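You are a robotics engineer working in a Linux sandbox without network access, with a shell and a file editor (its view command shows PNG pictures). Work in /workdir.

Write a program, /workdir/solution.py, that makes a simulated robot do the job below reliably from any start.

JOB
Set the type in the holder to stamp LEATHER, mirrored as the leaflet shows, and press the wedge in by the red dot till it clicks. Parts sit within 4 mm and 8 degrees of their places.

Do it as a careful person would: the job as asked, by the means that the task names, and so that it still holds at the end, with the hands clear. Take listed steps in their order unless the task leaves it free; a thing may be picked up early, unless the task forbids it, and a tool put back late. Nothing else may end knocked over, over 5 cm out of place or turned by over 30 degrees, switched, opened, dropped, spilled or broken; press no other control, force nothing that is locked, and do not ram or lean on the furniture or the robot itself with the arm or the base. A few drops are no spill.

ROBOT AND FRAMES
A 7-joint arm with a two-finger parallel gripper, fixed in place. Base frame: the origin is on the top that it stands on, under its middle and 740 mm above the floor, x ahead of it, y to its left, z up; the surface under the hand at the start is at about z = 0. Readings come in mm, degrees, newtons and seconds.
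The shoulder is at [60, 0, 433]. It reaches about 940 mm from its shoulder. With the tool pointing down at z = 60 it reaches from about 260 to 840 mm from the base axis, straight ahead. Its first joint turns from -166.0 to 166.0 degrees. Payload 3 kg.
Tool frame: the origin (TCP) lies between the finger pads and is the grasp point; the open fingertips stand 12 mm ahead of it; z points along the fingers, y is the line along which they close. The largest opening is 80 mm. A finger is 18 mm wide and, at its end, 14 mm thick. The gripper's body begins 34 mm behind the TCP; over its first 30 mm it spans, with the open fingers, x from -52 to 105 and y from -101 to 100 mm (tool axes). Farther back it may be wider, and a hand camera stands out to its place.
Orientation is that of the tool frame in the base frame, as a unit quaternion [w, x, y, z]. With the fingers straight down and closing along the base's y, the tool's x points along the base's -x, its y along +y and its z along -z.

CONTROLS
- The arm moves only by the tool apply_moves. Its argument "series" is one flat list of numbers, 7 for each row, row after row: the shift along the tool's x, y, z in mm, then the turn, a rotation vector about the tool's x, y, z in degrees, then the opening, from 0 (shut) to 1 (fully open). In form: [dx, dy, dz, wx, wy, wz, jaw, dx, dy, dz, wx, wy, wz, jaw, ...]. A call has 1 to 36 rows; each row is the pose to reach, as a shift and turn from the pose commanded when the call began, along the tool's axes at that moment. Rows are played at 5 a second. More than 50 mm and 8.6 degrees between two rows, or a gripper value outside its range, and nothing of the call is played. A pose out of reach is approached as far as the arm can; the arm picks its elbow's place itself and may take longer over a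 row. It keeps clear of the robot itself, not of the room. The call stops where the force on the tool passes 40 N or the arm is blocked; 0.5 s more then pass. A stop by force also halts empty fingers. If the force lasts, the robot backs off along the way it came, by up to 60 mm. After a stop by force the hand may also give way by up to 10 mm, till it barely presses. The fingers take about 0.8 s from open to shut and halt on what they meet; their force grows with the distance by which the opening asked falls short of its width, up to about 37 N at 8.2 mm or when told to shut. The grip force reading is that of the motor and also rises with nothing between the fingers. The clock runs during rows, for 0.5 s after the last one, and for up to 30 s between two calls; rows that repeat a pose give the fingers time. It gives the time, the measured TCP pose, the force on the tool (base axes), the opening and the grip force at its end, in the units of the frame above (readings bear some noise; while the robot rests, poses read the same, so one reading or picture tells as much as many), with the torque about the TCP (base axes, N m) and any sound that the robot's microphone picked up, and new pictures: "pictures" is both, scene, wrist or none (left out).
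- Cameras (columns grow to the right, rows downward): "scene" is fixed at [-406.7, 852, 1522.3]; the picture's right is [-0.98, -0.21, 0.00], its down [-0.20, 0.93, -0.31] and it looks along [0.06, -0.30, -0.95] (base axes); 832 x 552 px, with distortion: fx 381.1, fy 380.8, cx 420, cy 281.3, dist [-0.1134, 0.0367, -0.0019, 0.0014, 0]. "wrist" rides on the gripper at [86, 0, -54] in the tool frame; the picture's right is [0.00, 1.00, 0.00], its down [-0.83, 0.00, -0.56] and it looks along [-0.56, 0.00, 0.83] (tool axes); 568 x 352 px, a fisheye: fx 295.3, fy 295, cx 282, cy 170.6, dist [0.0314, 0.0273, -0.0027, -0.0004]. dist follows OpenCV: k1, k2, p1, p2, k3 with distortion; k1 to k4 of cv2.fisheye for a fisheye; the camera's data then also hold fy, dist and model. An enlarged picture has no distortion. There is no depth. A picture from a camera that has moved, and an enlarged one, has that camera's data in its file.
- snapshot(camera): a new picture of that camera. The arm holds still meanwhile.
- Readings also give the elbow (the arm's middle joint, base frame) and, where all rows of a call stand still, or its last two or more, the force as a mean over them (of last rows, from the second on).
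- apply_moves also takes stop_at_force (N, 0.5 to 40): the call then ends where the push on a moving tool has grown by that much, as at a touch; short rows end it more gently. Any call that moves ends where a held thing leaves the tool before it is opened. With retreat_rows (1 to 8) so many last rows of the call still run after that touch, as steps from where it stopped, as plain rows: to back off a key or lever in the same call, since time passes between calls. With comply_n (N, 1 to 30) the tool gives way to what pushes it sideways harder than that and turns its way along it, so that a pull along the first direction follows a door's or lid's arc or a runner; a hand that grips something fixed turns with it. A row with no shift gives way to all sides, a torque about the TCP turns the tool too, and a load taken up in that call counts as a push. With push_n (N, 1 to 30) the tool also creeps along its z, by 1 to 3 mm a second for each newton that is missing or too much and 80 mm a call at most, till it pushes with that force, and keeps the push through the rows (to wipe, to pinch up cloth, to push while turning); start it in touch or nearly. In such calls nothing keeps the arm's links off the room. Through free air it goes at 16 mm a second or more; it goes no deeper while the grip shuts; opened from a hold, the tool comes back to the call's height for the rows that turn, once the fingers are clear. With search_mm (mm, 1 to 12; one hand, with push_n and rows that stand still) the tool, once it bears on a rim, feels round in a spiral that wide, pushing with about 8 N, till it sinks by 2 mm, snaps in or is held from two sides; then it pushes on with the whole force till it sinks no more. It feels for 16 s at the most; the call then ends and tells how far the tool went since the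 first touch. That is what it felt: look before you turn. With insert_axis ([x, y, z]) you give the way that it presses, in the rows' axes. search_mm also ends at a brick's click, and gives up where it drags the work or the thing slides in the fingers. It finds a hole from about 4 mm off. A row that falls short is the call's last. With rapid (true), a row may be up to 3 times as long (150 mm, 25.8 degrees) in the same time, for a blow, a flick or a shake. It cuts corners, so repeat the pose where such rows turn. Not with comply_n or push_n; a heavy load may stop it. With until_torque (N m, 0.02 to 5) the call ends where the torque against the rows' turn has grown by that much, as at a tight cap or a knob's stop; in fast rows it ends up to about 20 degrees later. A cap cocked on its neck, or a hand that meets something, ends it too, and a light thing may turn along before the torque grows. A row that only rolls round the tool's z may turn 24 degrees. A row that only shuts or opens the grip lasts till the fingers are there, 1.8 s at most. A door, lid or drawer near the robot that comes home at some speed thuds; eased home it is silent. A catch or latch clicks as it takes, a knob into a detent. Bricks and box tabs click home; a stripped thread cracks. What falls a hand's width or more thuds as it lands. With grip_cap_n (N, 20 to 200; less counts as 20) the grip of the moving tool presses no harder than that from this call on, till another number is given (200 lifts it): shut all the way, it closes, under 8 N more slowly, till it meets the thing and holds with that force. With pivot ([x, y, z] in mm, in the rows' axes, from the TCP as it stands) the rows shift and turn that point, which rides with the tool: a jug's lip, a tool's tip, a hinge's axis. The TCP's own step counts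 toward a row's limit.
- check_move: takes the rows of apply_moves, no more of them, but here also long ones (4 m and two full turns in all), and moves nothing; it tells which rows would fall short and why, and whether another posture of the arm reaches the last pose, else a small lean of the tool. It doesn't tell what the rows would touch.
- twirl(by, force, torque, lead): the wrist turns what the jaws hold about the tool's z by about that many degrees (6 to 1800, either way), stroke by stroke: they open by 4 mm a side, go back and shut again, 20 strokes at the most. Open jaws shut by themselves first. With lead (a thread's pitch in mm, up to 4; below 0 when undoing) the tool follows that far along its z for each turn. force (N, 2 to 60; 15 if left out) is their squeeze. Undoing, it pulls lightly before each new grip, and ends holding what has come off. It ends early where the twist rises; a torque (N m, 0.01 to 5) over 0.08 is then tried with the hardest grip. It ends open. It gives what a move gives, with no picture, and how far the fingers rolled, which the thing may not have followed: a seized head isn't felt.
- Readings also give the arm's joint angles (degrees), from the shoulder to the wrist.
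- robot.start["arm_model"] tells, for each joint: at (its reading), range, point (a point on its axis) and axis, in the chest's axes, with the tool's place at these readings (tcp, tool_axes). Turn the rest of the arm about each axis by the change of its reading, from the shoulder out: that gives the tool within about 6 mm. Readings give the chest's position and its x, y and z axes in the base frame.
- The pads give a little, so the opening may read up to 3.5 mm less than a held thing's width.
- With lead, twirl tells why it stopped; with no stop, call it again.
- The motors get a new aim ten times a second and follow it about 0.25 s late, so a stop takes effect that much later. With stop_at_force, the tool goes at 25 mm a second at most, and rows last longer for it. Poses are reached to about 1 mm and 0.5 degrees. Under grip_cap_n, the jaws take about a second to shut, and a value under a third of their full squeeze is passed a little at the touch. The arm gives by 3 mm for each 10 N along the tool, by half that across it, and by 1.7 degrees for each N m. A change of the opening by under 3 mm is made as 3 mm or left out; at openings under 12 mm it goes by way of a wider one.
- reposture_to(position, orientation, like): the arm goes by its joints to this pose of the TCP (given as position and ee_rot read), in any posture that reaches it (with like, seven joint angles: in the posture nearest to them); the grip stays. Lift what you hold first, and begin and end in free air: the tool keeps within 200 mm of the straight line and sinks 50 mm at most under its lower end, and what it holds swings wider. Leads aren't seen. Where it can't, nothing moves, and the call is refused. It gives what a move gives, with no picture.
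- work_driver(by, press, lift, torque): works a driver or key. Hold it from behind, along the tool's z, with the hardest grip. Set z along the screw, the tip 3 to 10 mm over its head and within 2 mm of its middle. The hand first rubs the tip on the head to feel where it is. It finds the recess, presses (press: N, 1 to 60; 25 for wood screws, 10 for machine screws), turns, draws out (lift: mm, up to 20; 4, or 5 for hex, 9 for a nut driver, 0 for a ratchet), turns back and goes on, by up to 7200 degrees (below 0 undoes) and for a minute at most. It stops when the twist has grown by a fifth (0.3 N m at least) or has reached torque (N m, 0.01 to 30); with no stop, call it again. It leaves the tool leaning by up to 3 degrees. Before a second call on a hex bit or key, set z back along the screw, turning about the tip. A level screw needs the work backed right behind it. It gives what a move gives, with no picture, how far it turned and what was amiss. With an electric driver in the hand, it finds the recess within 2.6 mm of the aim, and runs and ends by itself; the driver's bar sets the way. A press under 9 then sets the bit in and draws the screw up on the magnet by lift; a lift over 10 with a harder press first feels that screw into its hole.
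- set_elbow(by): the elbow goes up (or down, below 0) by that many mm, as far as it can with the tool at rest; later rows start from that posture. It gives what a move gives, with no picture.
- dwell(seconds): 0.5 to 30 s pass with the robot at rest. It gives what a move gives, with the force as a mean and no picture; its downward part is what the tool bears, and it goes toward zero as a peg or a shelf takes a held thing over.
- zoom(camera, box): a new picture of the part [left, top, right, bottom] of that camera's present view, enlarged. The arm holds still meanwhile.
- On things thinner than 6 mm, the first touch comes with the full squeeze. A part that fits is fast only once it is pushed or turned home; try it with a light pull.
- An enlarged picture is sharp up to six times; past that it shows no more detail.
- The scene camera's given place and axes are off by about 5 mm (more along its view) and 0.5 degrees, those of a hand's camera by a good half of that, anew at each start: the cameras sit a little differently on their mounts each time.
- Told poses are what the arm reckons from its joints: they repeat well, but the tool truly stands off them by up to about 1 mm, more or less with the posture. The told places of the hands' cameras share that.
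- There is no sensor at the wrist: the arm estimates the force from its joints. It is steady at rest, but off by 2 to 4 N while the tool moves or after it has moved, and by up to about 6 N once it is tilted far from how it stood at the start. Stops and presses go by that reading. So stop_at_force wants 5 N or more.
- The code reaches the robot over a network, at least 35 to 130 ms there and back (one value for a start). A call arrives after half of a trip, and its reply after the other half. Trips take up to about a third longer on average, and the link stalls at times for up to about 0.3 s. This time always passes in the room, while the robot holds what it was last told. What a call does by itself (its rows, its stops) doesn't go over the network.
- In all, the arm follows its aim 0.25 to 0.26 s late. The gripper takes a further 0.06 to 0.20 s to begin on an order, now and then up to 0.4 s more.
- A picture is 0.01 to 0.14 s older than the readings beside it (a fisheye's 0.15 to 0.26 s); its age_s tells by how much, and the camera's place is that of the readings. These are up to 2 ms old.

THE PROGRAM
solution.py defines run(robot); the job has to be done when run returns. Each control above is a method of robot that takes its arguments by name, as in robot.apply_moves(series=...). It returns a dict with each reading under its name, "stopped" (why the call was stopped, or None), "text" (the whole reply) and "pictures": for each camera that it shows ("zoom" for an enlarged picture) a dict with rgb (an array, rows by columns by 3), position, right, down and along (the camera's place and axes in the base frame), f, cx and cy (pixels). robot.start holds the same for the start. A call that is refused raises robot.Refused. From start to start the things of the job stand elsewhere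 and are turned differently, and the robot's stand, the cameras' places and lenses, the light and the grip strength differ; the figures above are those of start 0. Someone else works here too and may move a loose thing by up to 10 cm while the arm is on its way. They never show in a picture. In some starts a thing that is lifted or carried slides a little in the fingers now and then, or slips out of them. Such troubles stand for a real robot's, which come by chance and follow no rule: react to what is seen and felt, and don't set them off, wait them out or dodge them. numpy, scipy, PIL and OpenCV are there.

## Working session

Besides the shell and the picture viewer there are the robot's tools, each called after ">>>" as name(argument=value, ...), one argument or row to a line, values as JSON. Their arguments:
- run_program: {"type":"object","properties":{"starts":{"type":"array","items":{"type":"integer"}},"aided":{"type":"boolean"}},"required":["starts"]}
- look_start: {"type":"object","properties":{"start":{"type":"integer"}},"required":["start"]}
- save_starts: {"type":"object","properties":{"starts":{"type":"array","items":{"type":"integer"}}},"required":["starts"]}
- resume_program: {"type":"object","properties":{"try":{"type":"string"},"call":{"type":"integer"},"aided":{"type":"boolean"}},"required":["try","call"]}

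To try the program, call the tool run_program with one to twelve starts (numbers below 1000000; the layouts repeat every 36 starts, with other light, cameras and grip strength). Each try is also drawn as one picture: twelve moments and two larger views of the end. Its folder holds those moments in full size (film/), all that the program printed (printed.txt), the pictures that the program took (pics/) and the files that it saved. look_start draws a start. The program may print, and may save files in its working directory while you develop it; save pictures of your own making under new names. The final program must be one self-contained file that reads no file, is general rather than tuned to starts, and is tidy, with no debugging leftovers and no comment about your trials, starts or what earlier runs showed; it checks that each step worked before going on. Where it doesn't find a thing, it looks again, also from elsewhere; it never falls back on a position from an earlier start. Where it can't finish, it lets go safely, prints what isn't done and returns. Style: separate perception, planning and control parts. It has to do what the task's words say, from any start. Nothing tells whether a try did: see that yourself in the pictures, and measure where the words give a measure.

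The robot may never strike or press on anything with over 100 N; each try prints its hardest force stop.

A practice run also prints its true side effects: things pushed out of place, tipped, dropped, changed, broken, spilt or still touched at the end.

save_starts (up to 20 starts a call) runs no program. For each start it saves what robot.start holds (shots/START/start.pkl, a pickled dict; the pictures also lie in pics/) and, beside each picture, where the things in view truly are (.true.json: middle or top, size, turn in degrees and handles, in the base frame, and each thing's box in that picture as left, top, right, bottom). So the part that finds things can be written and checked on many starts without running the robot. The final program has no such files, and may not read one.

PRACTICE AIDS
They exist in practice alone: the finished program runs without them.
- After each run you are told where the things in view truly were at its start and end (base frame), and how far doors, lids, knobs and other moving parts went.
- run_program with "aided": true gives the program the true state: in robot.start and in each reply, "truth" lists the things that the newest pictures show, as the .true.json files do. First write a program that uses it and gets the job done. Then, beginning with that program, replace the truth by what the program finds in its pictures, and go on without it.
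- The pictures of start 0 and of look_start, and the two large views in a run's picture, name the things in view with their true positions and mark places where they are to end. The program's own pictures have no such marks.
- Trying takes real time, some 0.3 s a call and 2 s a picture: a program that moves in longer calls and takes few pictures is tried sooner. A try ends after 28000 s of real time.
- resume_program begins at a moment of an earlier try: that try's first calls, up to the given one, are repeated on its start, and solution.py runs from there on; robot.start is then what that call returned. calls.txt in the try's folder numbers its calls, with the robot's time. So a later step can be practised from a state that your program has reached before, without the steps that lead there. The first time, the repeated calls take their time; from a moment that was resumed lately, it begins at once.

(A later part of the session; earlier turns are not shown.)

```bash
cd /workdir; cat src/20_kin.py src/21_plan.py
```

```text
# ======================================================================================
# Planning
# ======================================================================================

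class Chain:
    """The arm's kinematics, for many postures at once."""

    LIMIT_MARGIN = 4.0

    def __init__(self, start):
        model = start["arm_model"]
        chest = np.array(start["chest position"], float)
        self.reference = np.array(model["at"], float)
        self.low, self.high = np.array(model["range"], float).T + [[self.LIMIT_MARGIN], [-self.LIMIT_MARGIN]]
        self.points = np.array(model["point"], float) + chest
        self.axes = np.array(model["axis"], float)
        self.axes /= np.linalg.norm(self.axes, axis=1, keepdims=True)
        self.cross = np.array([np.cross(np.eye(3), axis) for axis in self.axes])
        self.tool = pose(Rotation.from_matrix(np.array(model["tool_axes"]).T).as_matrix(), model["tcp"] + chest)
        self.shoulder = self.points[0]
        self.ball_links, self.ball_centres, self.ball_radii = map(np.array, zip(*self._balls()))

    def _balls(self):
        """Balls that cover the moving links: (link, centre in the reference posture, radius)."""
        wrist, along, across = self.points[4], self.axes[4], self.axes[5]
        up = -self.tool[:3, 2]
        over_tool = self.tool[:3, 3] + up * np.dot(wrist - self.tool[:3, 3], up)
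        yield from ((2, self.points[2] - self.axes[2] * back, 66) for back in (40, 120))
        yield from ((3, self.points[3] + self.axes[3] * side, 66) for side in (-50, 50))
        yield from ((4, wrist - along * back, 62) for back in (230, 300))
        yield from ((4, wrist - along * back + across * 70, 42) for back in (70, 120, 170))
        yield from ((4, wrist + across * side, 56) for side in (0, 35, 70))
        yield from ((5, over_tool + up * rise, 52) for rise in (-25, 35))
        yield 5, (wrist + over_tool) / 2, 56
        yield 6, carry(self.tool, (0, 0, -130)), 46

    def links(self, joints):
        """How each link has moved from the reference posture: rotations and shifts."""
        angles = np.radians(joints - self.reference)[:, :, None, None]
        steps = np.eye(3) + np.sin(angles) * self.cross + (1 - np.cos(angles)) * (self.cross @ self.cross)
        offsets = self.points - np.einsum("njab,jb->nja", steps, self.points)
        for j in range(1, 7):
            offsets[:, j] = offsets[:, j - 1] + np.einsum("nab,nb->na", steps[:, j - 1], offsets[:, j])
            steps[:, j] = steps[:, j - 1] @ steps[:, j]
        return steps, offsets

    def _tools(self, rotations, offsets):
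        last = np.tile(np.eye(4), (len(rotations), 1, 1))
        last[:, :3, :3], last[:, :3, 3] = rotations[:, 6], offsets[:, 6]
        return last @ self.tool

    def tools(self, joints):
        return self._tools(*self.links(np.atleast_2d(joints)))

    def balls(self, joints):
        rotations, offsets = self.links(joints)
        return (np.einsum("nkab,kb->nka", rotations[:, self.ball_links], self.ball_centres)
                + offsets[:, self.ball_links])

    def solve(self, targets, seeds, rounds=40):
        """Postures near the seeds that reach the target poses, and which of them truly do."""
        joints = np.clip(np.array(seeds, float), self.low, self.high)
        lever = 300.0
        reached = np.zeros(len(joints), bool)
        for _ in range(rounds):
            live = np.flatnonzero(~reached)
            rotations, offsets = self.links(joints[live])
            tools = self._tools(rotations, offsets)
            twist = Rotation.from_matrix(targets[live, :3, :3] @ tools[:, :3, :3].transpose(0, 2, 1)).as_rotvec()
            error = np.c_[(targets[live, :3, 3] - tools[:, :3, 3]) / lever, twist]
            size = np.linalg.norm(error, axis=1)
            reached[live] = size < 0.002
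            if reached.all():
                break
            axes = np.einsum("njab,jb->nja", rotations, self.axes)
            points = np.einsum("njab,jb->nja", rotations, self.points) + offsets
            jacobian = np.concatenate([np.cross(axes, tools[:, None, :3, 3] - points) / lever, axes], axis=2)
            damping = np.eye(6) * (1e-4 + 0.05 * size ** 2)[:, None, None]
            for _ in range(2):
                normal = jacobian.transpose(0, 2, 1) @ jacobian + damping
                step = (jacobian @ np.linalg.solve(normal, error[:, :, None]))[:, :, 0]
                jacobian[((joints[live] <= self.low) & (step < 0)) | ((joints[live] >= self.high) & (step > 0))] = 0
            step *= np.minimum(1, 0.35 / (np.abs(step).max(axis=1, keepdims=True) + 1e-9))
            joints[live] = np.clip(joints[live] + np.degrees(step), self.low, self.high)
        return joints, reached

    def seeds(self, targets, forearm_roll):
        """Elbow-up postures that roughly face the targets, with the forearm rolled as given."""
        away = targets[:, :3, 3] - 150 * targets[:, :3, 2] - self.shoulder
        reach = np.hypot(away[:, 0], away[:, 1])
        joints = np.zeros((len(targets), 7))
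        joints[:, 0] = heading(away.T)
        joints[:, 1] = np.interp(reach, (200, 450, 780), (10, 35, 75))
        joints[:, 3] = np.interp(reach, (200, 450, 780), (165, 135, 55))
        joints[:, 4] = forearm_roll
        joints[:, 5] = 30
        relative = self.tools(joints)[:, :3, :3].transpose(0, 2, 1) @ targets[:, :3, :3]
        spin = np.degrees(np.arctan2(relative[:, 1, 0] - relative[:, 0, 1], relative[:, 0, 0] + relative[:, 1, 1]))
        middle = (self.low[6] + self.high[6]) / 2
        joints[:, 6] = middle + wrap(spin - middle)
        return joints


class Boxes:
    """A set of boxes, each given by a frame, two corners in it, and a distance to keep from it."""

    FAR = 25.0

    def __init__(self, boxes):
        frames, low, high, self.margins = (np.array(column, float) for column in zip(*boxes))
        self.axes = frames[:, :3, :3]
        self.centres = frames[:, :3, 3] + np.einsum("mab,mb->ma", self.axes, (low + high) / 2)
        self.halves = np.abs(high - low) / 2

    def distances(self, points):
        local = np.einsum("mba,...mb->...ma", self.axes, points[..., None, :] - self.centres)
        return np.linalg.norm(np.maximum(np.abs(local) - self.halves, 0), axis=-1) - self.margins

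    def clearance(self, others, frames):
        """The room that is left to other boxes when they are put at each of the frames."""
        centres = np.einsum("nab,hb->nha", frames[:, :3, :3], others.centres) + frames[:, None, :3, 3]
        near = self.distances(centres) - np.linalg.norm(others.halves, axis=1)[:, None] < self.FAR
        frame, other, own = np.nonzero(near)
        first = (frames[frame, :3, :3] @ others.axes[other]).transpose(0, 2, 1)
        second = self.axes[own].transpose(0, 2, 1)
        lines = np.concatenate([first, second, np.cross(first[:, :, None], second[:, None]).reshape(-1, 9, 3)], 1)
        lines /= np.linalg.norm(lines, axis=2, keepdims=True) + 1e-6
        gaps = (np.abs(lines @ (centres[frame, other] - self.centres[own])[:, :, None])
                - np.abs(lines @ first.transpose(0, 2, 1)) @ others.halves[other][:, :, None]
                - np.abs(lines @ second.transpose(0, 2, 1)) @ self.halves[own][:, :, None])
        room = np.full(len(frames), self.FAR)
        np.minimum.at(room, frame, gaps.max(axis=1)[:, 0] - self.margins[own])
        return room


def hand_shape(opening, load=None):
    """The hand, with the part that it holds, in the tool frame."""
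    tool, inner = np.eye(4), opening / 2
    boxes = [(tool, (-32, -101, -100), (32, 101, -34), 0), (tool, (-36, -98, -145), (52, 98, -100), 0),
             (tool, (-52, -25, -90), (-32, 25, -44), 0), (HAND_CAMERA, (-10, -15, -26), (10, 15, 0), 0),
             (tool, (30, -8, -122), (100, 8, -70), 0)]
    for side in (-1, 1):
        boxes += [(tool, (-FINGER_HALF, side * inner, -10),
                   (FINGER_HALF, side * (inner + FINGER_THICKNESS), FINGER_TIP), 0),
                  (tool, (-11, side * inner, -34), (11, side * (inner + 26), -10), 0)]
    if load is not None:
        boxes.append((load.pose, *load.bounds, 0))
    return Boxes(boxes)


def tall_things(bench):
    """The boxes of the robot's own stand and, once it is found, of the leaflet."""
    boxes = [(np.eye(4), (60, 0, 100), (60, 0, 480), 74.0), (np.eye(4), (-195, -129, 70), (149, 214, 100), 2.0)]
    if bench.leaflet is not None:
        boxes += [(bench.leaflet @ BOARD, (-BOARD_HALF, 0, -100), (BOARD_HALF, BOARD_LENGTH, 0), 10.0),
                  (bench.leaflet, (-BOARD_HALF, 150, 0), (BOARD_HALF, LEAFLET_DEPTH, 265), 10.0)]
    return boxes


def surroundings(bench, without=(), floor=0.0):
    """All that the hand has to keep clear of. Until the leaflet is found, that is all below its top."""
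    floor = floor if bench.leaflet is not None else 285
    boxes = [(np.eye(4), (-2000, -2000, -500), (2000, 2000, floor), 2.0), *tall_things(bench)]
    if bench.leaflet is None:
        return Boxes(boxes)
    boxes += [(bench.holder, (*np.negative(PLATE_HALF), 0), (*PLATE_HALF, PLATE_TOP), 2.0),
              (bench.holder, (*np.negative(RAIL_HALF), 0), (*RAIL_HALF, RAIL_TOP), 0.5)]
    boxes += [(part.pose, *part.bounds, 1.5) for part in bench.loose + bench.line if part not in without]
    if bench.table_points:
        boxes += walls(bench)
    return Boxes(boxes)


def in_sight(view, point, bench, tool, opening):
    """Whether the hand camera has a free and steep enough sight of a place."""
    way = point - view.eye
    distance = np.linalg.norm(way)
    if not view.covers(view.project(point), 18 * view.focal[0] / distance) or -way[2] < 0.53 * distance:
        return False
    ray = view.eye + np.arange(40, distance, 4)[:, None] * way / distance
    return (Boxes(tall_things(bench)).distances(ray).min() > -7
            and hand_shape(opening).distances(carry(inverse(tool), ray)).min() > 1500 / distance)


def walls(bench):
    """Walls that shut in the space which the pictures have shown to be free."""
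    local = inverse(bench.holder)
    known = np.r_[carry(local, bench.table_points)[:, :2] + np.array([[[-140]], [[140]]]),
                  carry(local, [(60, 0, 0)] * len(bench.table_points))[:, :2] + np.array([[[-330]], [[330]]])]
    low, high = known.min((0, 1)), known.max((0, 1))
    back = carry(local @ bench.leaflet, [(x, LEAFLET_DEPTH + 30, 0) for x in (-BOARD_HALF, BOARD_HALF)])[:, 1]
    low[1], high[1] = (low[1], back.max()) if back[0] > 0 else (back.min(), high[1])
    far = 2000
    return [(bench.holder, corner, opposite, 0.0) for corner, opposite in (
        ((-far, -far, 0), (low[0], far, far)), ((high[0], -far, 0), (far, far, far)),
        ((-far, -far, 0), (far, low[1], far)), ((-far, high[1], 0), (far, far, far)))]


@dataclass(eq=False)
class Visit:
    """A tool pose, the pose from which a straight way leads to it, and the arm's posture there."""
    pose: np.ndarray
    entry: np.ndarray
    joints: np.ndarray
    cost: float


@dataclass(eq=False)
class Grasp:
    """How the hand holds a part (the tool in the part's frame), and which of its axes is to end upward."""
    hold: np.ndarray
    width: float
    cost: float
    next_up: np.ndarray


@dataclass(eq=False)
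class Transfer:
    """One carry of a part: into the line, or to another place or side on the table."""
    grasp: Grasp
    opening: float
    pick: Visit
    put: Visit
    into_line: bool
    cost: float


class Planner:
    """Chooses grasps, places, viewpoints and ways that the arm can reach without touching anything."""

    LINE_GRIP = 22.5
    TILTS = (0, 10, -10, 20, -20, 30, -28, -35, 42, 49, 55)
    TILT_RANGE = (-35, 55)
    EXTRA_CARRY = 3.0
    WAY_ROOM = 12.0

    def __init__(self, chain, bench):
        self.chain, self.bench = chain, bench
        self.failed = []

    def _arm_room(self, joints, around):
        room = around.distances(self.chain.balls(joints)) - self.chain.ball_radii[:, None]
        room[:, self.chain.ball_links < 5, 1] = Boxes.FAR
        return np.minimum(room.min((1, 2)), Boxes.FAR)

    def visits(self, poses, entries, opening, without=()):
        """For each pose the easiest visit by the straight way from its entry, or None."""
        poses, entries = np.array(poses).reshape(-1, 4, 4), np.array(entries).reshape(-1, 4, 4)
        around, visits = surroundings(self.bench, without), [None] * len(poses)
        openings, room = np.broadcast_to(opening, len(poses)), np.full(len(poses), Boxes.FAR)
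        for width in np.unique(openings):
            for share in (0.0, 0.15, 0.35, 0.6, 1.0):
                live = np.flatnonzero((openings == width) & (room > 0))
                between = poses[live] + share * (entries[live] - poses[live])
                room[live] = np.minimum(room[live], around.clearance(hand_shape(width), between) - 5 * share)
        for failed in self.failed:
            room[(np.abs(poses - failed)[:, :3] < (0.03, 0.03, 0.03, 6.0)).all((1, 2))] = 0
        for forearm_roll in (0, 70, -70, 130, -130):
            live = np.array([index for index in np.flatnonzero(room > 0) if visits[index] is None], int)
            if not len(live):
                break
            inner, reached = self.chain.solve(poses[live], self.chain.seeds(poses[live], forearm_roll))
            live, inner = live[reached], inner[reached]
            if not len(live):
                continue
            outer, reached = self.chain.solve(entries[live], inner)
            arm_room = np.minimum(self._arm_room(inner, around), self._arm_room(outer, around) - 5)
            slack = np.minimum(np.minimum(inner, outer) - self.chain.low, self.chain.high - np.maximum(inner, outer))
            cost = (np.abs(outer[:, 2]) / 60 + np.abs(outer[:, 4]) / 120 + np.maximum(0, 1 - slack.min(1) / 6)
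                    + 1.5 * np.maximum(0, 1 - room[live] / 3) + np.maximum(0, 1 - arm_room / 20)
                    + np.maximum(0, 1 - inner[:, 3] / 35) + np.maximum(0, -inner[:, 1] - 30) / 10)
            for k in np.flatnonzero(reached & (arm_room > 0) & (np.abs(outer - inner).max(1) < 40)):
                visits[live[k]] = Visit(poses[live[k]], entries[live[k]], outer[k], cost[k])
        return visits

    @staticmethod
    def entry_over(tool):
        """The pose from which the hand comes down on a part, and sees it well."""
        return shift(z=20) @ tool @ shift(z=-45)

    def viewpoint(self, target, joints, yaws, tilts=(0,), distances=(150,), opening=FULL_OPENING):
        """The easiest pose with the camera aimed at the target; earlier choices are preferred."""
        choices = list(itertools.product(enumerate(yaws), enumerate(tilts), enumerate(distances)))
        poses = [tool_pose(target, yaw, tilt) @ shift(*-carry(HAND_CAMERA, (0, 0, distance)))
                 for (_, yaw), (_, tilt), (_, distance) in choices]
        ranked = [(visit.cost + sum(rank for rank, _ in choice) + np.abs(visit.joints - joints).max() / 200, visit)
                  for choice, visit in zip(choices, self.visits(poses, poses, opening)) if visit]
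        return min(ranked, key=lambda pair: pair[0], default=(0, None))[1]

    def route(self, joints, visit, opening, load=None):
        """Postures that lead by free ways from these joints to the visit's, or None."""
        hand, around = hand_shape(opening, load), surroundings(self.bench, floor=FACE_HEIGHT)
        ends = np.array([joints, visit.joints])
        options = [[(0.0, end)] for end in ends]
        for rise, draw in ((30, 0), (70, 0), (70, 0.15), (150, 0.1), (150, -0.3), (260, 0.2), (260, -0.2), (330, 0)):
            targets = self.chain.tools(ends)
            targets[:, :3, 3] += (0, 0, rise) - draw * (targets[:, :3, 3] - self.chain.shoulder) * (1, 1, 0)
            for choices, raised, reached in zip(options, *self.chain.solve(targets, ends)):
                choices += [(rise + 20.0, raised)] * int(reached)
        for (_, first), (_, second) in sorted(itertools.product(*options), key=lambda pair: pair[0][0] + pair[1][0]):
            stops = [ends[0], first, second, ends[1]]
            legs = [leg for leg in zip(stops, stops[1:]) if np.ptp(leg, axis=0).max() > 0.01]
            if not legs or self._is_free(legs, hand, around):
                return [stop for leg in legs for stop in self._split(*leg)][:-1]
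        return None

    def _is_free(self, legs, hand, around):
        """Whether a way by the joints keeps well clear; near its two ends it may be as tight as they are."""
        joints = np.concatenate([np.linspace(*leg, int(np.ptp(leg, axis=0).max() / 1.5) + 3) for leg in legs])
        tools = self.chain.tools(joints)
        gone = np.r_[0, np.linalg.norm(np.diff(tools[:, :3, 3], axis=0), axis=1).cumsum()]
        return all((room >= np.minimum(self.WAY_ROOM, np.minimum(room[0] + gone / 10, room[-1] + (gone[-1] - gone) / 10) - 1)).all()
                   for room in (around.clearance(hand, tools), self._arm_room(joints, around)))

    def _split(self, first, second):
        """The way by the joints, cut where the tool would stray far from the straight line."""
        places = self.chain.tools(np.linspace(first, second, 9))[:, :3, 3]
        if np.linalg.norm(places - np.linspace(places[0], places[-1], 9), axis=1).max() < 120:
            return [second]
        return self._split(first, (first + second) / 2) + self._split((first + second) / 2, second)

    def line_grasps(self, part):
        """Grasps from above by the faces that lie against the rails, with the pads clear of the neighbour."""
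        holds = [tool_pose((part.width / 2 - FINGER_HALF - 0.5, 0, self.LINE_GRIP), yaw) for yaw in (0, 180)]
        if part.name in ("H", WEDGE):
            holds += [turn("z", 180) @ hold for hold in holds]
        return [Grasp(hold, DEPTH, 0.0, UP) for hold in holds]

    def table_grasps(self, part, next_ups, twists=(0,)):
        """Grasps with which the part can be set on the table with one of these axes of its own upward."""
        up, centre = part.up, np.array([0, 0, part.size[2] / 2])
        extras = (0, 3, 6, 9, 12) if part.bottom > 3 or abs(part.pose[2, :3] @ up) < 0.95 else (0,)
        grasps = []
        for next_up, across in itertools.product(next_ups, AXES):
            if across @ up or across @ next_up:
                continue
            level = pose(np.c_[np.cross(up, across), across, -up])
            for twist, tilt, extra in itertools.product(twists, self.TILTS, extras):
                hold = level @ turn("z", twist) @ turn("y", tilt)
                next_tilt = np.degrees(np.arctan2(hold[:3, 0] @ next_up, -hold[:3, 2] @ next_up))
                lean = abs(next_tilt - np.clip(next_tilt, *self.TILT_RANGE))
                hold[:3, 3] = centre + extra * up
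                for axis, angle in ((up, tilt), (next_up, next_tilt)):
                    height = (hold[:3, 3] - centre) @ axis + np.abs(axis) @ part.size / 2
                    hold[:3, 3] += axis * max(0, np.interp(angle, (-35, 0, 45, 55), (18.5, 16, 18.5, 20)) - height)
                if lean <= 8 and (hold[:3, 3] - centre) @ up < np.abs(up) @ part.size / 2 + 10:
                    cost = abs(tilt) / 25 + abs(twist) / 5 + lean / 5 + extra / 3
                    grasps.append(Grasp(hold, np.abs(hold[:3, 1]) @ part.size, cost, next_up))
        return grasps

    def line_visits(self, grasp, index):
        """The visits that put a part so held at its place; the hand rolls a little only where it must."""
        hold = turn("z", 180) @ grasp.hold if grasp.hold[0, 3] > 0 else grasp.hold
        rolls = (0, 2, -2, 4, -4, 6, -6, 8, -8)
        poses = [self.bench.holder @ shift(place_in_line(index), 0, CHANNEL_FLOOR + 4) @ turn("x", roll)
                 @ shift(z=abs(roll) * 0.4 - 4) @ hold for roll in rolls]
        visits = self.visits(poses, [shift(z=38) @ each for each in poses], grasp.width + 8, self.bench.line)
        return [replace(visit, cost=visit.cost + abs(roll) / 2) for roll, visit in zip(rolls, visits) if visit]

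    def press_visit(self):
        """The visit that sets the shut fingertips on the wedge, clear of the last letter."""
        holds = [tool_pose((-4.0, 0, BODY_HEIGHT + FINGER_TIP), yaw) for yaw in (0, 180)]
        visits = [visit for hold in holds for visit in self.line_visits(Grasp(hold, 0.0, 0.0, UP), len(LINE) - 1)]
        return min(visits, key=lambda visit: visit.cost, default=None)

    def free_spots(self, near, without=(), count=7):
        """Roomy places on the known part of the table, each with a cost."""
        bench = self.bench
        spots = grid(bench.holder, 600, 400, 15).reshape(-1, 3)
        edges = ConvexHull(np.array(bench.table_points)[:, :2]).equations
        spots = spots[(spots[:, :2] @ edges[:, :2].T + edges[:, 2] < -5).all(1)]
        room = surroundings(bench, without).distances(spots + (0, 0, 12))[:, 1:].min(1)
        reach = np.linalg.norm(spots[:, :2] - self.chain.shoulder[:2], axis=1)
        detour = np.linalg.norm(spots - near, axis=1) + np.linalg.norm(spots - bench.holder[:3, 3], axis=1)
        cost = np.maximum(0, 90 - room) / 15 + np.maximum(0, np.abs(reach - 470) - 100) / 30 + detour / 300
        cost[room < 35] = np.inf
        chosen = []
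        while len(chosen) < count and cost.min() < np.inf:
            chosen.append((cost.min(), spots[cost.argmin()]))
            cost[np.linalg.norm(spots - chosen[-1][1], axis=1) < 70] = np.inf
        return [(each - chosen[0][0], spot) for each, spot in chosen]

    def rests(self, part, up):
        """Ways for the part to rest at free spots with this axis upward, each with a cost."""
        return [(cost, part.resting(up, *spot[:2], yaw))
                for cost, spot in self.free_spots(part.centre, [part]) for yaw in range(0, 360, 20)]

    def table_visits(self, part, grasp, places):
        """The visits that set a part so held down as the places show it; it leans where the hand cannot."""
        poses = []
        for _, place in places:
            tool = place.pose @ grasp.hold
            tilt = np.degrees(np.arctan2(tool[2, 0], -tool[2, 2]))
            tool = tool @ turn("y", np.clip(tilt, *self.TILT_RANGE) - tilt)
            poses.append(shift(z=-part.moved(tool @ inverse(grasp.hold)).bottom) @ tool)
        visits = self.visits(poses, [self.entry_over(tool) for tool in poses], grasp.width + 10, [part])
        return [replace(visit, cost=visit.cost + cost) for (cost, _), visit in zip(places, visits) if visit]

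    def picks(self, placings, grasps, part):
        """For each placing of the part, the (grasp, opening, visit) that can be reached, the easiest first."""
        choices = [(number, grasp, np.ceil(grasp.width / 2) * 2 + play, penalty)
                   for number in range(len(placings)) for grasp in grasps for play, penalty in ((10, 0), (6, 0.7))]
        poses = [placings[number].pose @ grasp.hold for number, grasp, _, _ in choices]
        visits = self.visits(poses, [self.entry_over(tool) for tool in poses], [each[2] for each in choices], [part])
        picks = [[] for _ in placings]
        for (number, grasp, opening, penalty), visit in zip(choices, visits):
            if visit:
                picks[number].append((grasp, opening, replace(visit, cost=visit.cost + grasp.cost + penalty)))
        return [sorted(each, key=lambda pick: pick[2].cost) for each in picks]

    @staticmethod
    def _cheapest(picks, puts, into_line):
        transfers = (Transfer(grasp, opening, pick, put, into_line,
                              pick.cost + put.cost + np.abs(put.joints - pick.joints).max() / 100)
                     for grasp, opening, pick in picks for put in puts.get(grasp, []))
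        return min(transfers, key=lambda transfer: transfer.cost, default=None)

    def _onward(self, part, goal):
        """The grasps that bring the part a step nearer to its goal, each with the visits that end the step."""
        if part.upright and isinstance(goal, int):
            return {grasp: self.line_visits(grasp, goal) for grasp in self.line_grasps(part)}
        if part.upright:
            places = [(np.hypot(x, y) / 10 + abs(yaw) / 10, part.moved(goal.pose @ flat_pose(x, y, yaw)))
                      for x, y, yaw in itertools.product((0, -15, 15), (0, -15, 15), (0, -12, 12))]
            return {grasp: self.table_visits(part, grasp, places) for grasp in self.table_grasps(part, [UP])}
        next_ups = [UP] if part.up[2] >= 0 else AXES[AXES[:, 2] == 0]
        places = {tuple(up): self.rests(part, up) for up in next_ups}
        return {grasp: self.table_visits(part, grasp, places[tuple(grasp.next_up)])
                for grasp in self.table_grasps(part, next_ups)}

    def aside(self, part, places=None):
        """The cheapest carry of the part to a free spot, or to one of these places, with the same side upward."""
        places = self.rests(part, part.up) if places is None else places
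        picks = self.picks([part], self.table_grasps(part, [part.up], (0, 13, -13, 25, -25)), part)[0][:10]
        return self._cheapest(picks, {grasp: self.table_visits(part, grasp, places) for grasp, _, _ in picks}, False)

    def transfer(self, part, goal):
        """The next carry of a part towards its goal: a place in the line, or a part to stand in for."""
        puts = {grasp: visits for grasp, visits in self._onward(part, goal).items() if visits}
        direct = self._cheapest(self.picks([part], puts, part)[0], puts, part.upright and isinstance(goal, int))
        least = min((grasp.cost + visit.cost for grasp in puts for visit in puts[grasp]), default=0)
        if direct and direct.cost < least + self.EXTRA_CARRY:
            return direct
        places = self.rests(part, part.up)
        onward = [self._cheapest(picks, puts, False) for picks in self.picks([each for _, each in places], puts, part)]
        detour = self.aside(part, [(cost + self.EXTRA_CARRY + step.cost, place)
                                   for (cost, place), step in zip(places, onward) if step])
        return min(filter(None, (direct, detour)), key=lambda transfer: transfer.cost, default=None)
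```

```bash
cd /workdir; cat src/30_control.py; sed -n 1,330p src/40_job.py
```

```text
# ======================================================================================
# Control
# ======================================================================================

class Arm:
    """Moves, grip and pictures. A move that does not end as asked raises a Setback."""

    ROW_TURN = 7.0
    MOST_ROWS = 36

    def __init__(self, robot):
        self.robot, self.reading = robot, robot.start
        self.commanded, self.opening = self.pose, FULL_OPENING
        self.held_width, self.clicked, self.at_rest = None, False, True
        self.mount, self.white = np.eye(4), 0.0
        self.first_views = {camera: View(picture) for camera, picture in robot.start["pictures"].items()}
        self.camera_in_tool = inverse(self.pose) @ self.first_views["wrist"].told

    @property
    def pose(self):
        return pose(Rotation.from_quat(np.roll(self.reading["ee_rot"], -1)).as_matrix(), self.reading["position"])

    @property
    def joints(self):
        return np.array(self.reading["joint angles"], float)

    @property
    def width(self):
        return self.reading["gripper_width"]

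    def _call(self, control, **arguments):
        try:
            self.reading = getattr(self.robot, control)(**arguments)
        except self.robot.Refused as refusal:
            raise Setback(f"the robot refused a move: {refusal}") from refusal
        self.at_rest = control == "dwell"
        heard = [line for line in self.reading["text"].splitlines() if line.startswith("heard")]
        self.clicked |= any("snap" in line or "click" in line for line in heard)
        if self.held_width and (self.width < self.held_width - 8 or "left the tool" in self.reading["text"]):
            self.held_width, self.commanded = None, self.pose
            raise Slipped("the part slipped out of the fingers")
        return self.reading["stopped"]

    def _rows(self, target, step):
        way = to_vector(inverse(self.commanded) @ target)
        count = max(1, np.linalg.norm(way[:3]) / step, np.linalg.norm(way[3:]) / self.ROW_TURN)
        count = min(int(np.ceil(count)), self.MOST_ROWS)
        return [float(value) for row in range(1, count + 1)
                for value in (*way * row / count, self.opening / FULL_OPENING)]

    def can_move(self, target):
        return "fall short" not in self.robot.check_move(series=self._rows(target, 10))["text"]

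    def move(self, target, step=25.0, touch=None):
        """Go straight to the pose. With touch (N), stop at a contact and tell whether there was one."""
        start = self.commanded
        stopped = self._call("apply_moves", series=self._rows(target, step), **({"stop_at_force": touch} if touch else {}))
        if not stopped and "out of reach" not in self.reading["text"]:
            self.commanded = target
            return False
        self.commanded = self.pose
        if "on the row's line" in self.reading["text"]:
            way = to_vector(inverse(start) @ target)
            gone = to_vector(inverse(start) @ self.pose)[:3] @ way[:3] / max(way[:3] @ way[:3], 1e-6)
            self.commanded = start @ from_vector(way * np.clip(gone, 0, 1))
        if touch and stopped and "force" in stopped:
            return True
        raise Bumped(stopped) if stopped else Setback("a pose was out of reach")

    def swing(self, target, joints):
        """Go by the joints to the pose, in the posture nearest to the given one."""
        orientation = np.roll(Rotation.from_matrix(target[:3, :3]).as_quat(), 1)
        stopped = self._call("reposture_to", position=target[:3, 3].tolist(), orientation=orientation.tolist(),
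                             like=joints.tolist())
        self.commanded = self.pose if stopped else target
        if stopped:
            raise Bumped(stopped)

    def set_opening(self, opening):
        if abs(opening - self.opening) > 0.5:
            self.opening, self.held_width = opening, None
            self._call("apply_moves", series=[0.0] * 6 + [opening / FULL_OPENING] + [0.0] * 6 + [opening / FULL_OPENING])

    def grip(self):
        """Shut the fingers; tell whether something is between them."""
        self.set_opening(0.0)
        self.held_width = self.width if self.width > 8 else None
        return self.held_width is not None

    def settle(self):
        """Wait till the arm is at rest, so that the delayed pictures belong to the pose that is read."""
        if not self.at_rest:
            self._call("dwell", seconds=0.5)

    def _view(self, picture, camera):
        return View(picture, self.mount, self.white) if camera == "wrist" else View(picture)

    def look(self, camera="wrist"):
        self.settle()
        return self._view(self.robot.snapshot(camera=camera)["pictures"][camera], camera)

    def zoom(self, points, camera="wrist"):
        """An enlarged picture of these points, or None if the camera does not face them."""
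        self.settle()
        aim = copy.copy(self.first_views[camera])
        if camera == "wrist":
            aim.camera = self.pose @ self.camera_in_tool @ self.mount
        box = aim.box_around(points)
        return box and self._view(self.robot.zoom(camera=camera, box=box)["pictures"]["zoom"], camera)


# ======================================================================================
# The job
# ======================================================================================

class Scout:
    """Takes the hand camera where it has to look, and keeps what is known of the bench up to date."""

    STATIONS = ((-290, -30), (0, -30), (290, -30))
    FAR_STATIONS = ((-220, 130), (220, 130), (0, 90), (-220, -190), (220, -190), (0, -170), (-430, 0), (430, 0))

    def __init__(self, arm, planner):
        self.arm, self.planner, self.bench = arm, planner, planner.bench
        self.puzzles, self.searches = [], 0

    def travel(self, visit, load=None):
        """Go by free ways to the entry of a visit."""
        stops = self.planner.route(self.arm.joints, visit, self.arm.width, load)
        try:
            if stops is None:
                raise Setback("there is no free way")
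            for joints in stops:
                self.arm.swing(self.planner.chain.tools(joints)[0], joints)
            self.arm.swing(visit.entry, visit.joints)
        except Slipped:
            raise
        except Setback:
            self.planner.failed.append(visit.pose)
            raise

    def face(self, target, yaws, tilts, distances):
        """Aim the hand camera at the target from the best pose that works; tell whether one did."""
        for _ in range(3):
            visit = self.planner.viewpoint(target, self.arm.joints, yaws, tilts, distances, self.arm.width)
            if visit is None:
                break
            try:
                self.travel(visit)
                return True
            except Bumped:
                raise
            except Setback:
                continue
        return False

    def _spot_holder(self, view, camera):
        for candidate in holder_candidates(view):
            close = self.arm.zoom(grid(candidate @ shift(z=PLATE_TOP), 120, 60, 60).reshape(-1, 3), camera)
            holder = close and confirm_holder(close, candidate)
            if holder is not None:
                self.bench.holder = holder
                return True
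        return False

    def find_holder(self):
        """Look from where the hand stands; then from higher up and nearer to the base, all round."""
        arm, shoulder = self.arm, self.planner.chain.shoulder
        found = any(self._spot_holder(arm.first_views[camera], camera) for camera in ("wrist", "scene"))
        away, facing = arm.pose[:2, 3] - shoulder[:2], heading(-arm.pose[:3, 0])
        for reach, height in ((400, 335), (330, 400)):
            place = (*shoulder[:2] + away * min(1, reach / np.linalg.norm(away)), height)
            arm.move(pose(arm.commanded[:3, :3], place), step=40)
            for yaw in facing + np.array([90, 180, -90, 0]):
                if found:
                    return
                visit, = self.planner.visits(tool_pose(place, yaw), tool_pose(place, yaw), FULL_OPENING)
                if visit:
                    with contextlib.suppress(Setback):
                        self.travel(visit)
                found = any(self._spot_holder(arm.look(camera), camera) for camera in ("wrist", "scene"))
        if not found:
            raise GiveUp("the holder was not found")

    def find_leaflet(self):
        """Look over the holder at either side of it; the holder's place is checked on the way."""
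        bench, checked = self.bench, False
        for along, side in itertools.product((0, -150, 150), (0, 180)):
            frame = bench.holder @ turn("z", side)
            yaws = heading(frame[:3, 0]) + np.array([90, 55, 125, 10, 170])
            if not self.face(carry(frame, (along, 90, 0)), yaws, (0, 12, 25), (480, 420)):
                continue
            view = self.arm.look()
            checked = checked or self._spot_holder(view, "wrist")
            leaflet = find_leaflet(view, bench.holder, side)
            if checked and leaflet is not None:
                bench.leaflet = leaflet
                self.arm.white = table_white(view, bench.holder)
                return
        raise GiveUp("the leaflet and the holder were not found together")

    def calibrate(self):
        """Learn how the hand camera sits, and the holder's exact place, from its screws seen all round."""
        bench, sightings = self.bench, []
        first = heading(bench.holder[:2, 3] - self.planner.chain.shoulder[:2])
        for distance, yaw in itertools.product((200, 260), first + np.array([-90, 0, 90, 180])):
            if distance > 200 and len(sightings) >= 4:
                break
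            if self.face(carry(bench.holder, (0, 0, PLATE_TOP)), (yaw, yaw + 25, yaw - 25), (0, 15, -15, 30), (distance,)):
                view = self.arm.zoom(carry(bench.holder, SCREWS * (1.2, 1.5, 1)))
                screws = find_screws(view, bench.holder, 12)
                if len(screws) >= 3 and flat_fit(screws)[1] < 2.5:
                    sightings.append((view, screws))
        if len(sightings) < 2:
            raise GiveUp("the holder's screws could not be seen well enough")
        self.arm.mount, bench.holder = calibrate(sightings, bench.holder)

    def close_view(self, part):
        return self.arm.zoom(part.centre + box_corners((-18, -18, -12), (18, 18, 12)))

    def scan(self):
        """Forget the loose parts that are gone from what the hand camera now sees, and read the new ones."""
        arm, bench, view = self.arm, self.bench, self.arm.look()

        def seen(part):
            return in_sight(view, part.centre, bench, arm.pose, arm.width)

        bench.loose = earlier = [part for part in bench.loose
                                 if not seen(part) or (shows(view, part) and (part.measured or part.name == WEDGE))]
        for _ in range(30):
            rough = next(filter(seen, unexplained(view, bench)), None)
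            if rough is None:
                break
            shifted = next((part for part in bench.loose if part in earlier and apart(part, rough) < 20), None)
            if shifted:
                bench.swap(shifted, None)
                continue
            close = rough.name != WEDGE and self.close_view(rough)
            part = bench.swap(None, close and identify([close], rough, bench) or rough)
            if part.measured:
                bench.table_points.append(part.centre)

    def look_over(self, place, side=0):
        """Scan the table round a place from high up."""
        facing = heading(place - self.planner.chain.shoulder) + side
        if self.face((*place[:2], 0), facing + np.array([0, 40, -40, 90, -90, 180]), (15, 30, 0), (380, 300)):
            self.scan()

    def survey(self):
        """Find the loose parts on both sides of the holder and before it."""
        bench = self.bench
        stations = carry(bench.holder, [(x, y, 0) for x, y in self.STATIONS])
        bench.table_points = [*stations, *carry(bench.holder, SCREWS),
                              *carry(bench.leaflet, [(-BOARD_HALF, 0, 0), (BOARD_HALF, 0, 0)])]
        for station in stations:
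            self.look_over(station)

    def search(self, name):
        """Look at one more part of the table for a missing part; in the second round, from another side."""
        stations = self.STATIONS + self.FAR_STATIONS
        side, number = divmod(self.searches, len(stations))
        if side > 1:
            raise GiveUp(f"the {name} was not found")
        self.searches += 1
        self.look_over(carry(self.bench.holder, (*stations[number], 0)), 90 + 180 * side)

    def puzzling(self, part):
        """Whether looking at this part from all sides has been in vain twice."""
        return sum(apart(part, puzzle) < 15 for puzzle in self.puzzles) >= 2

    def examine(self, rough):
        """Look at a roughly known part from one side after another, till it is clear what it is and how it lies."""
        bench, views = self.bench, []
        first = heading(rough.centre - self.planner.chain.shoulder) + 50 * len(self.puzzles)
        for yaw in first + np.array([0, 100, -110, 180, 50, -55]):
            if not self.face(rough.centre, (yaw, yaw + 25, yaw - 25), (0, -15, 15, 30), (160, 220)):
                continue
            if not views:
                self.scan()
                nearest = min(bench.loose, key=lambda part: apart(part, rough), default=None)
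                if nearest is None or apart(nearest, rough) > 25:
                    return
                rough = bench.swap(nearest, unmeasured(nearest.name, nearest.centre))
            views += filter(None, [self.close_view(rough)])
            part = len(views) > 1 and identify(views, rough, bench)
            if part:
                bench.table_points.append(bench.swap(rough, part).centre)
                return
        self.puzzles.append(rough)

    def check(self, part):
        """The part as it is now seen from close by; if it is not as it was known, it has to be examined anew."""
        bench = self.bench
        self.scan()
        known = min(bench.loose, key=lambda other: apart(other, part), default=None)
        if known is None or apart(known, part) > 12:
            raise Setback(f"the {part.name} is no longer where it was")
        view, others = self.close_view(part), [other for other in bench.loose + bench.line if other is not known]
        seen = view and part.upright and part.name != WEDGE and as_read(view, part, bench)
        if not seen and known is part and view and as_block(view, part, bench, others):
            seen = part
        if not seen or not same_way(seen, part):
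            bench.swap(known, unmeasured(part.name, known.centre))
            raise Setback(f"the {part.name} does not lie as it did")
        return bench.swap(known, seen)

    def read_line(self):
        """Read the line from above, up to the first part that is missing or wrong; a short line from two sides."""
        bench, best, along = self.bench, [], heading(self.bench.holder[:3, 0])
        middle = carry(bench.holder, (0, 0, RAIL_TOP))
        for yaws in ((along + 90, along - 90, along + 45), (along + 180, along, along + 135)):
            if not self.face(middle, yaws, (25, 15, 0), (230, 300)):
                continue
            view = self.arm.zoom(carry(bench.holder, SCREWS * (1.1, 1.5, 1)))
            holder, line = holder_by_screws(view, bench.holder), []
            for index in range(len(LINE)):
                expected = set_part(holder, index)
                part = as_read(view, expected, bench)
                if not part or apart(part, expected) > 3.5 or gap_between(part.pose, expected.pose)[1] > 6:
                    break
                line.append(part.moved(bench.holder @ inverse(holder) @ part.pose))
            best = max(line, best, key=len)
            if len(best) >= len(bench.line):
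                break
        return best

    def review_holder(self):
        """Learn afresh what stands in the line and what else lies on the holder."""
        bench = self.bench
        bench.line = self.read_line()
        bench.loose = [part for part in bench.loose if all(apart(part, other) > 9 for other in bench.line)]
        self.scan()


class Handler:
    """Picks parts up, sets them down or into the line, and presses the wedge home."""

    def __init__(self, scout):
        self.scout, self.arm, self.planner, self.bench = scout, scout.arm, scout.planner, scout.bench

    def carry(self, part, transfer):
        """Do one transfer. If it fails with the part in the hand, the part goes back where it came from."""
        part, pick = self._pick(part, transfer)
        load = part.moved(inverse(transfer.grasp.hold))
        try:
            self.scout.travel(transfer.put, load)
            (self._insert if transfer.into_line else self._set_down)(load, transfer.put)
        except Setback:
            if self.arm.held_width:
                self.rise()
                self.scout.travel(pick, load)
                self._set_down(load, pick)
            raise

    def _pick(self, part, transfer):
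        arm, planner, grasp = self.arm, self.planner, transfer.grasp
        arm.set_opening(transfer.opening)
        self.scout.travel(transfer.pick)
        try:
            part = self.scout.check(part)
        except Setback:
            planner.failed.append(transfer.pick.pose)
            raise
        tool = part.pose @ grasp.hold
        pick, = planner.visits(tool, planner.entry_over(tool), transfer.opening, [part])
        if pick is None:
            raise Setback(f"the way to the {part.name} is no longer free")
        arm.move(pick.entry)
        met = arm.move(pick.pose, step=5, touch=10)
        if met or not arm.grip() or not -4 < arm.width - grasp.width < 2.5:
            self.bench.swap(part, unmeasured(part.name, part.centre))
            planner.failed.append(pick.pose)
            arm.set_opening(transfer.opening)
            arm.move(pick.entry)
            raise Setback(f"the {part.name} was not gripped as planned")
        self.bench.swap(part, None)
        arm.move(pick.entry, step=15)
        return part, replace(pick, joints=arm.joints)

    def _let_go(self, entry):
        self.arm.set_opening(self.arm.width + 10)
        self.arm.move(entry, step=12)

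    def _set_down(self, load, put):
        arm = self.arm
        if not arm.move(shift(z=8) @ put.pose, step=5, touch=8):
            arm.move(shift(z=-5) @ put.pose, step=1.5, touch=5)
        part = load.moved(put.pose @ load.pose)
        self.bench.swap(None, part if part.upright and part.name in GLYPHS else unmeasured(part.name, part.centre))
        self._let_go(put.entry)

    def _sight_insertion(self, load):
        """The holder and the held part as one picture shows them, so that the camera's errors cancel out."""
        arm, bench = self.arm, self.bench
        expected = load.moved(arm.pose @ load.pose)
        along = carry(inverse(bench.holder) @ arm.pose, (10, 0, 0))[0]
        stretch = bench.holder @ shift(np.clip(along, -52, 52), 0, RAIL_TOP)
        view = arm.zoom(np.r_[expected.corners, carry(stretch, box_corners((-16, -25, 0), (16, 25, 0)))])
        held = as_read(view, expected, bench) or as_block(view, expected, bench)
        if held is None:
            raise Setback(f"the {load.name} has shifted in the fingers")
        offset = channel_offset(view, stretch)
        if offset is None:
            offset = (held.centre - expected.centre) @ bench.holder[:3, 1]
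        return bench.holder @ shift(y=offset), held

    def _insert(self, load, put):
        """Lower the part into the channel short of its place, slide it up to the line, and check it."""
        arm, bench, index = self.arm, self.bench, len(self.bench.line)
        holder, held = self._sight_insertion(load)
        local = inverse(holder) @ put.pose @ inverse(arm.pose) @ held.pose @ shift(z=4)
        planned = holder @ flat_pose(*local[:2, 3], wrap(2 * heading(local[:3, 0])) / 2)

        def tool_at(along, across, rise):
            return holder @ shift(place_in_line(index) + along, across, rise) @ inverse(planned) @ put.pose

        short = -1.0 if load.name == WEDGE else -5.0
        arm.move(tool_at(short, 0, 36))
        for across in (0, 0.8, -0.8, 1.6, -1.6, 2.4, -2.4):
            if arm.move(tool_at(short, across, 13), step=5, touch=10):
                raise Setback(f"the {load.name} met something over the channel")
            arm.move(tool_at(short, across, -3), step=1.5, touch=8)
            rise = arm.pose[2, 3] - put.pose[2, 3]
            if rise < 4.5:
                break
            arm.move(tool_at(short, across, 13))
        else:
            raise Setback(f"the {load.name} did not go into the channel")
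        if load.name != WEDGE:
            arm.move(tool_at(short, across, rise + 1))
            arm.move(tool_at(3.5, across, rise + 1), step=1, touch=6)
        self._let_go(shift(z=38) @ arm.commanded)
        expected = set_part(holder, index)
        view = self.scout.close_view(expected)
        part = view and as_read(view, expected, bench)
        if part and apart(part, expected) < 3:
            bench.line.append(set_part(bench.holder, index))
        else:
            self.scout.review_holder()

    def press_wedge(self):
        """Press the wedge down with the shut fingertips till it clicks."""
```

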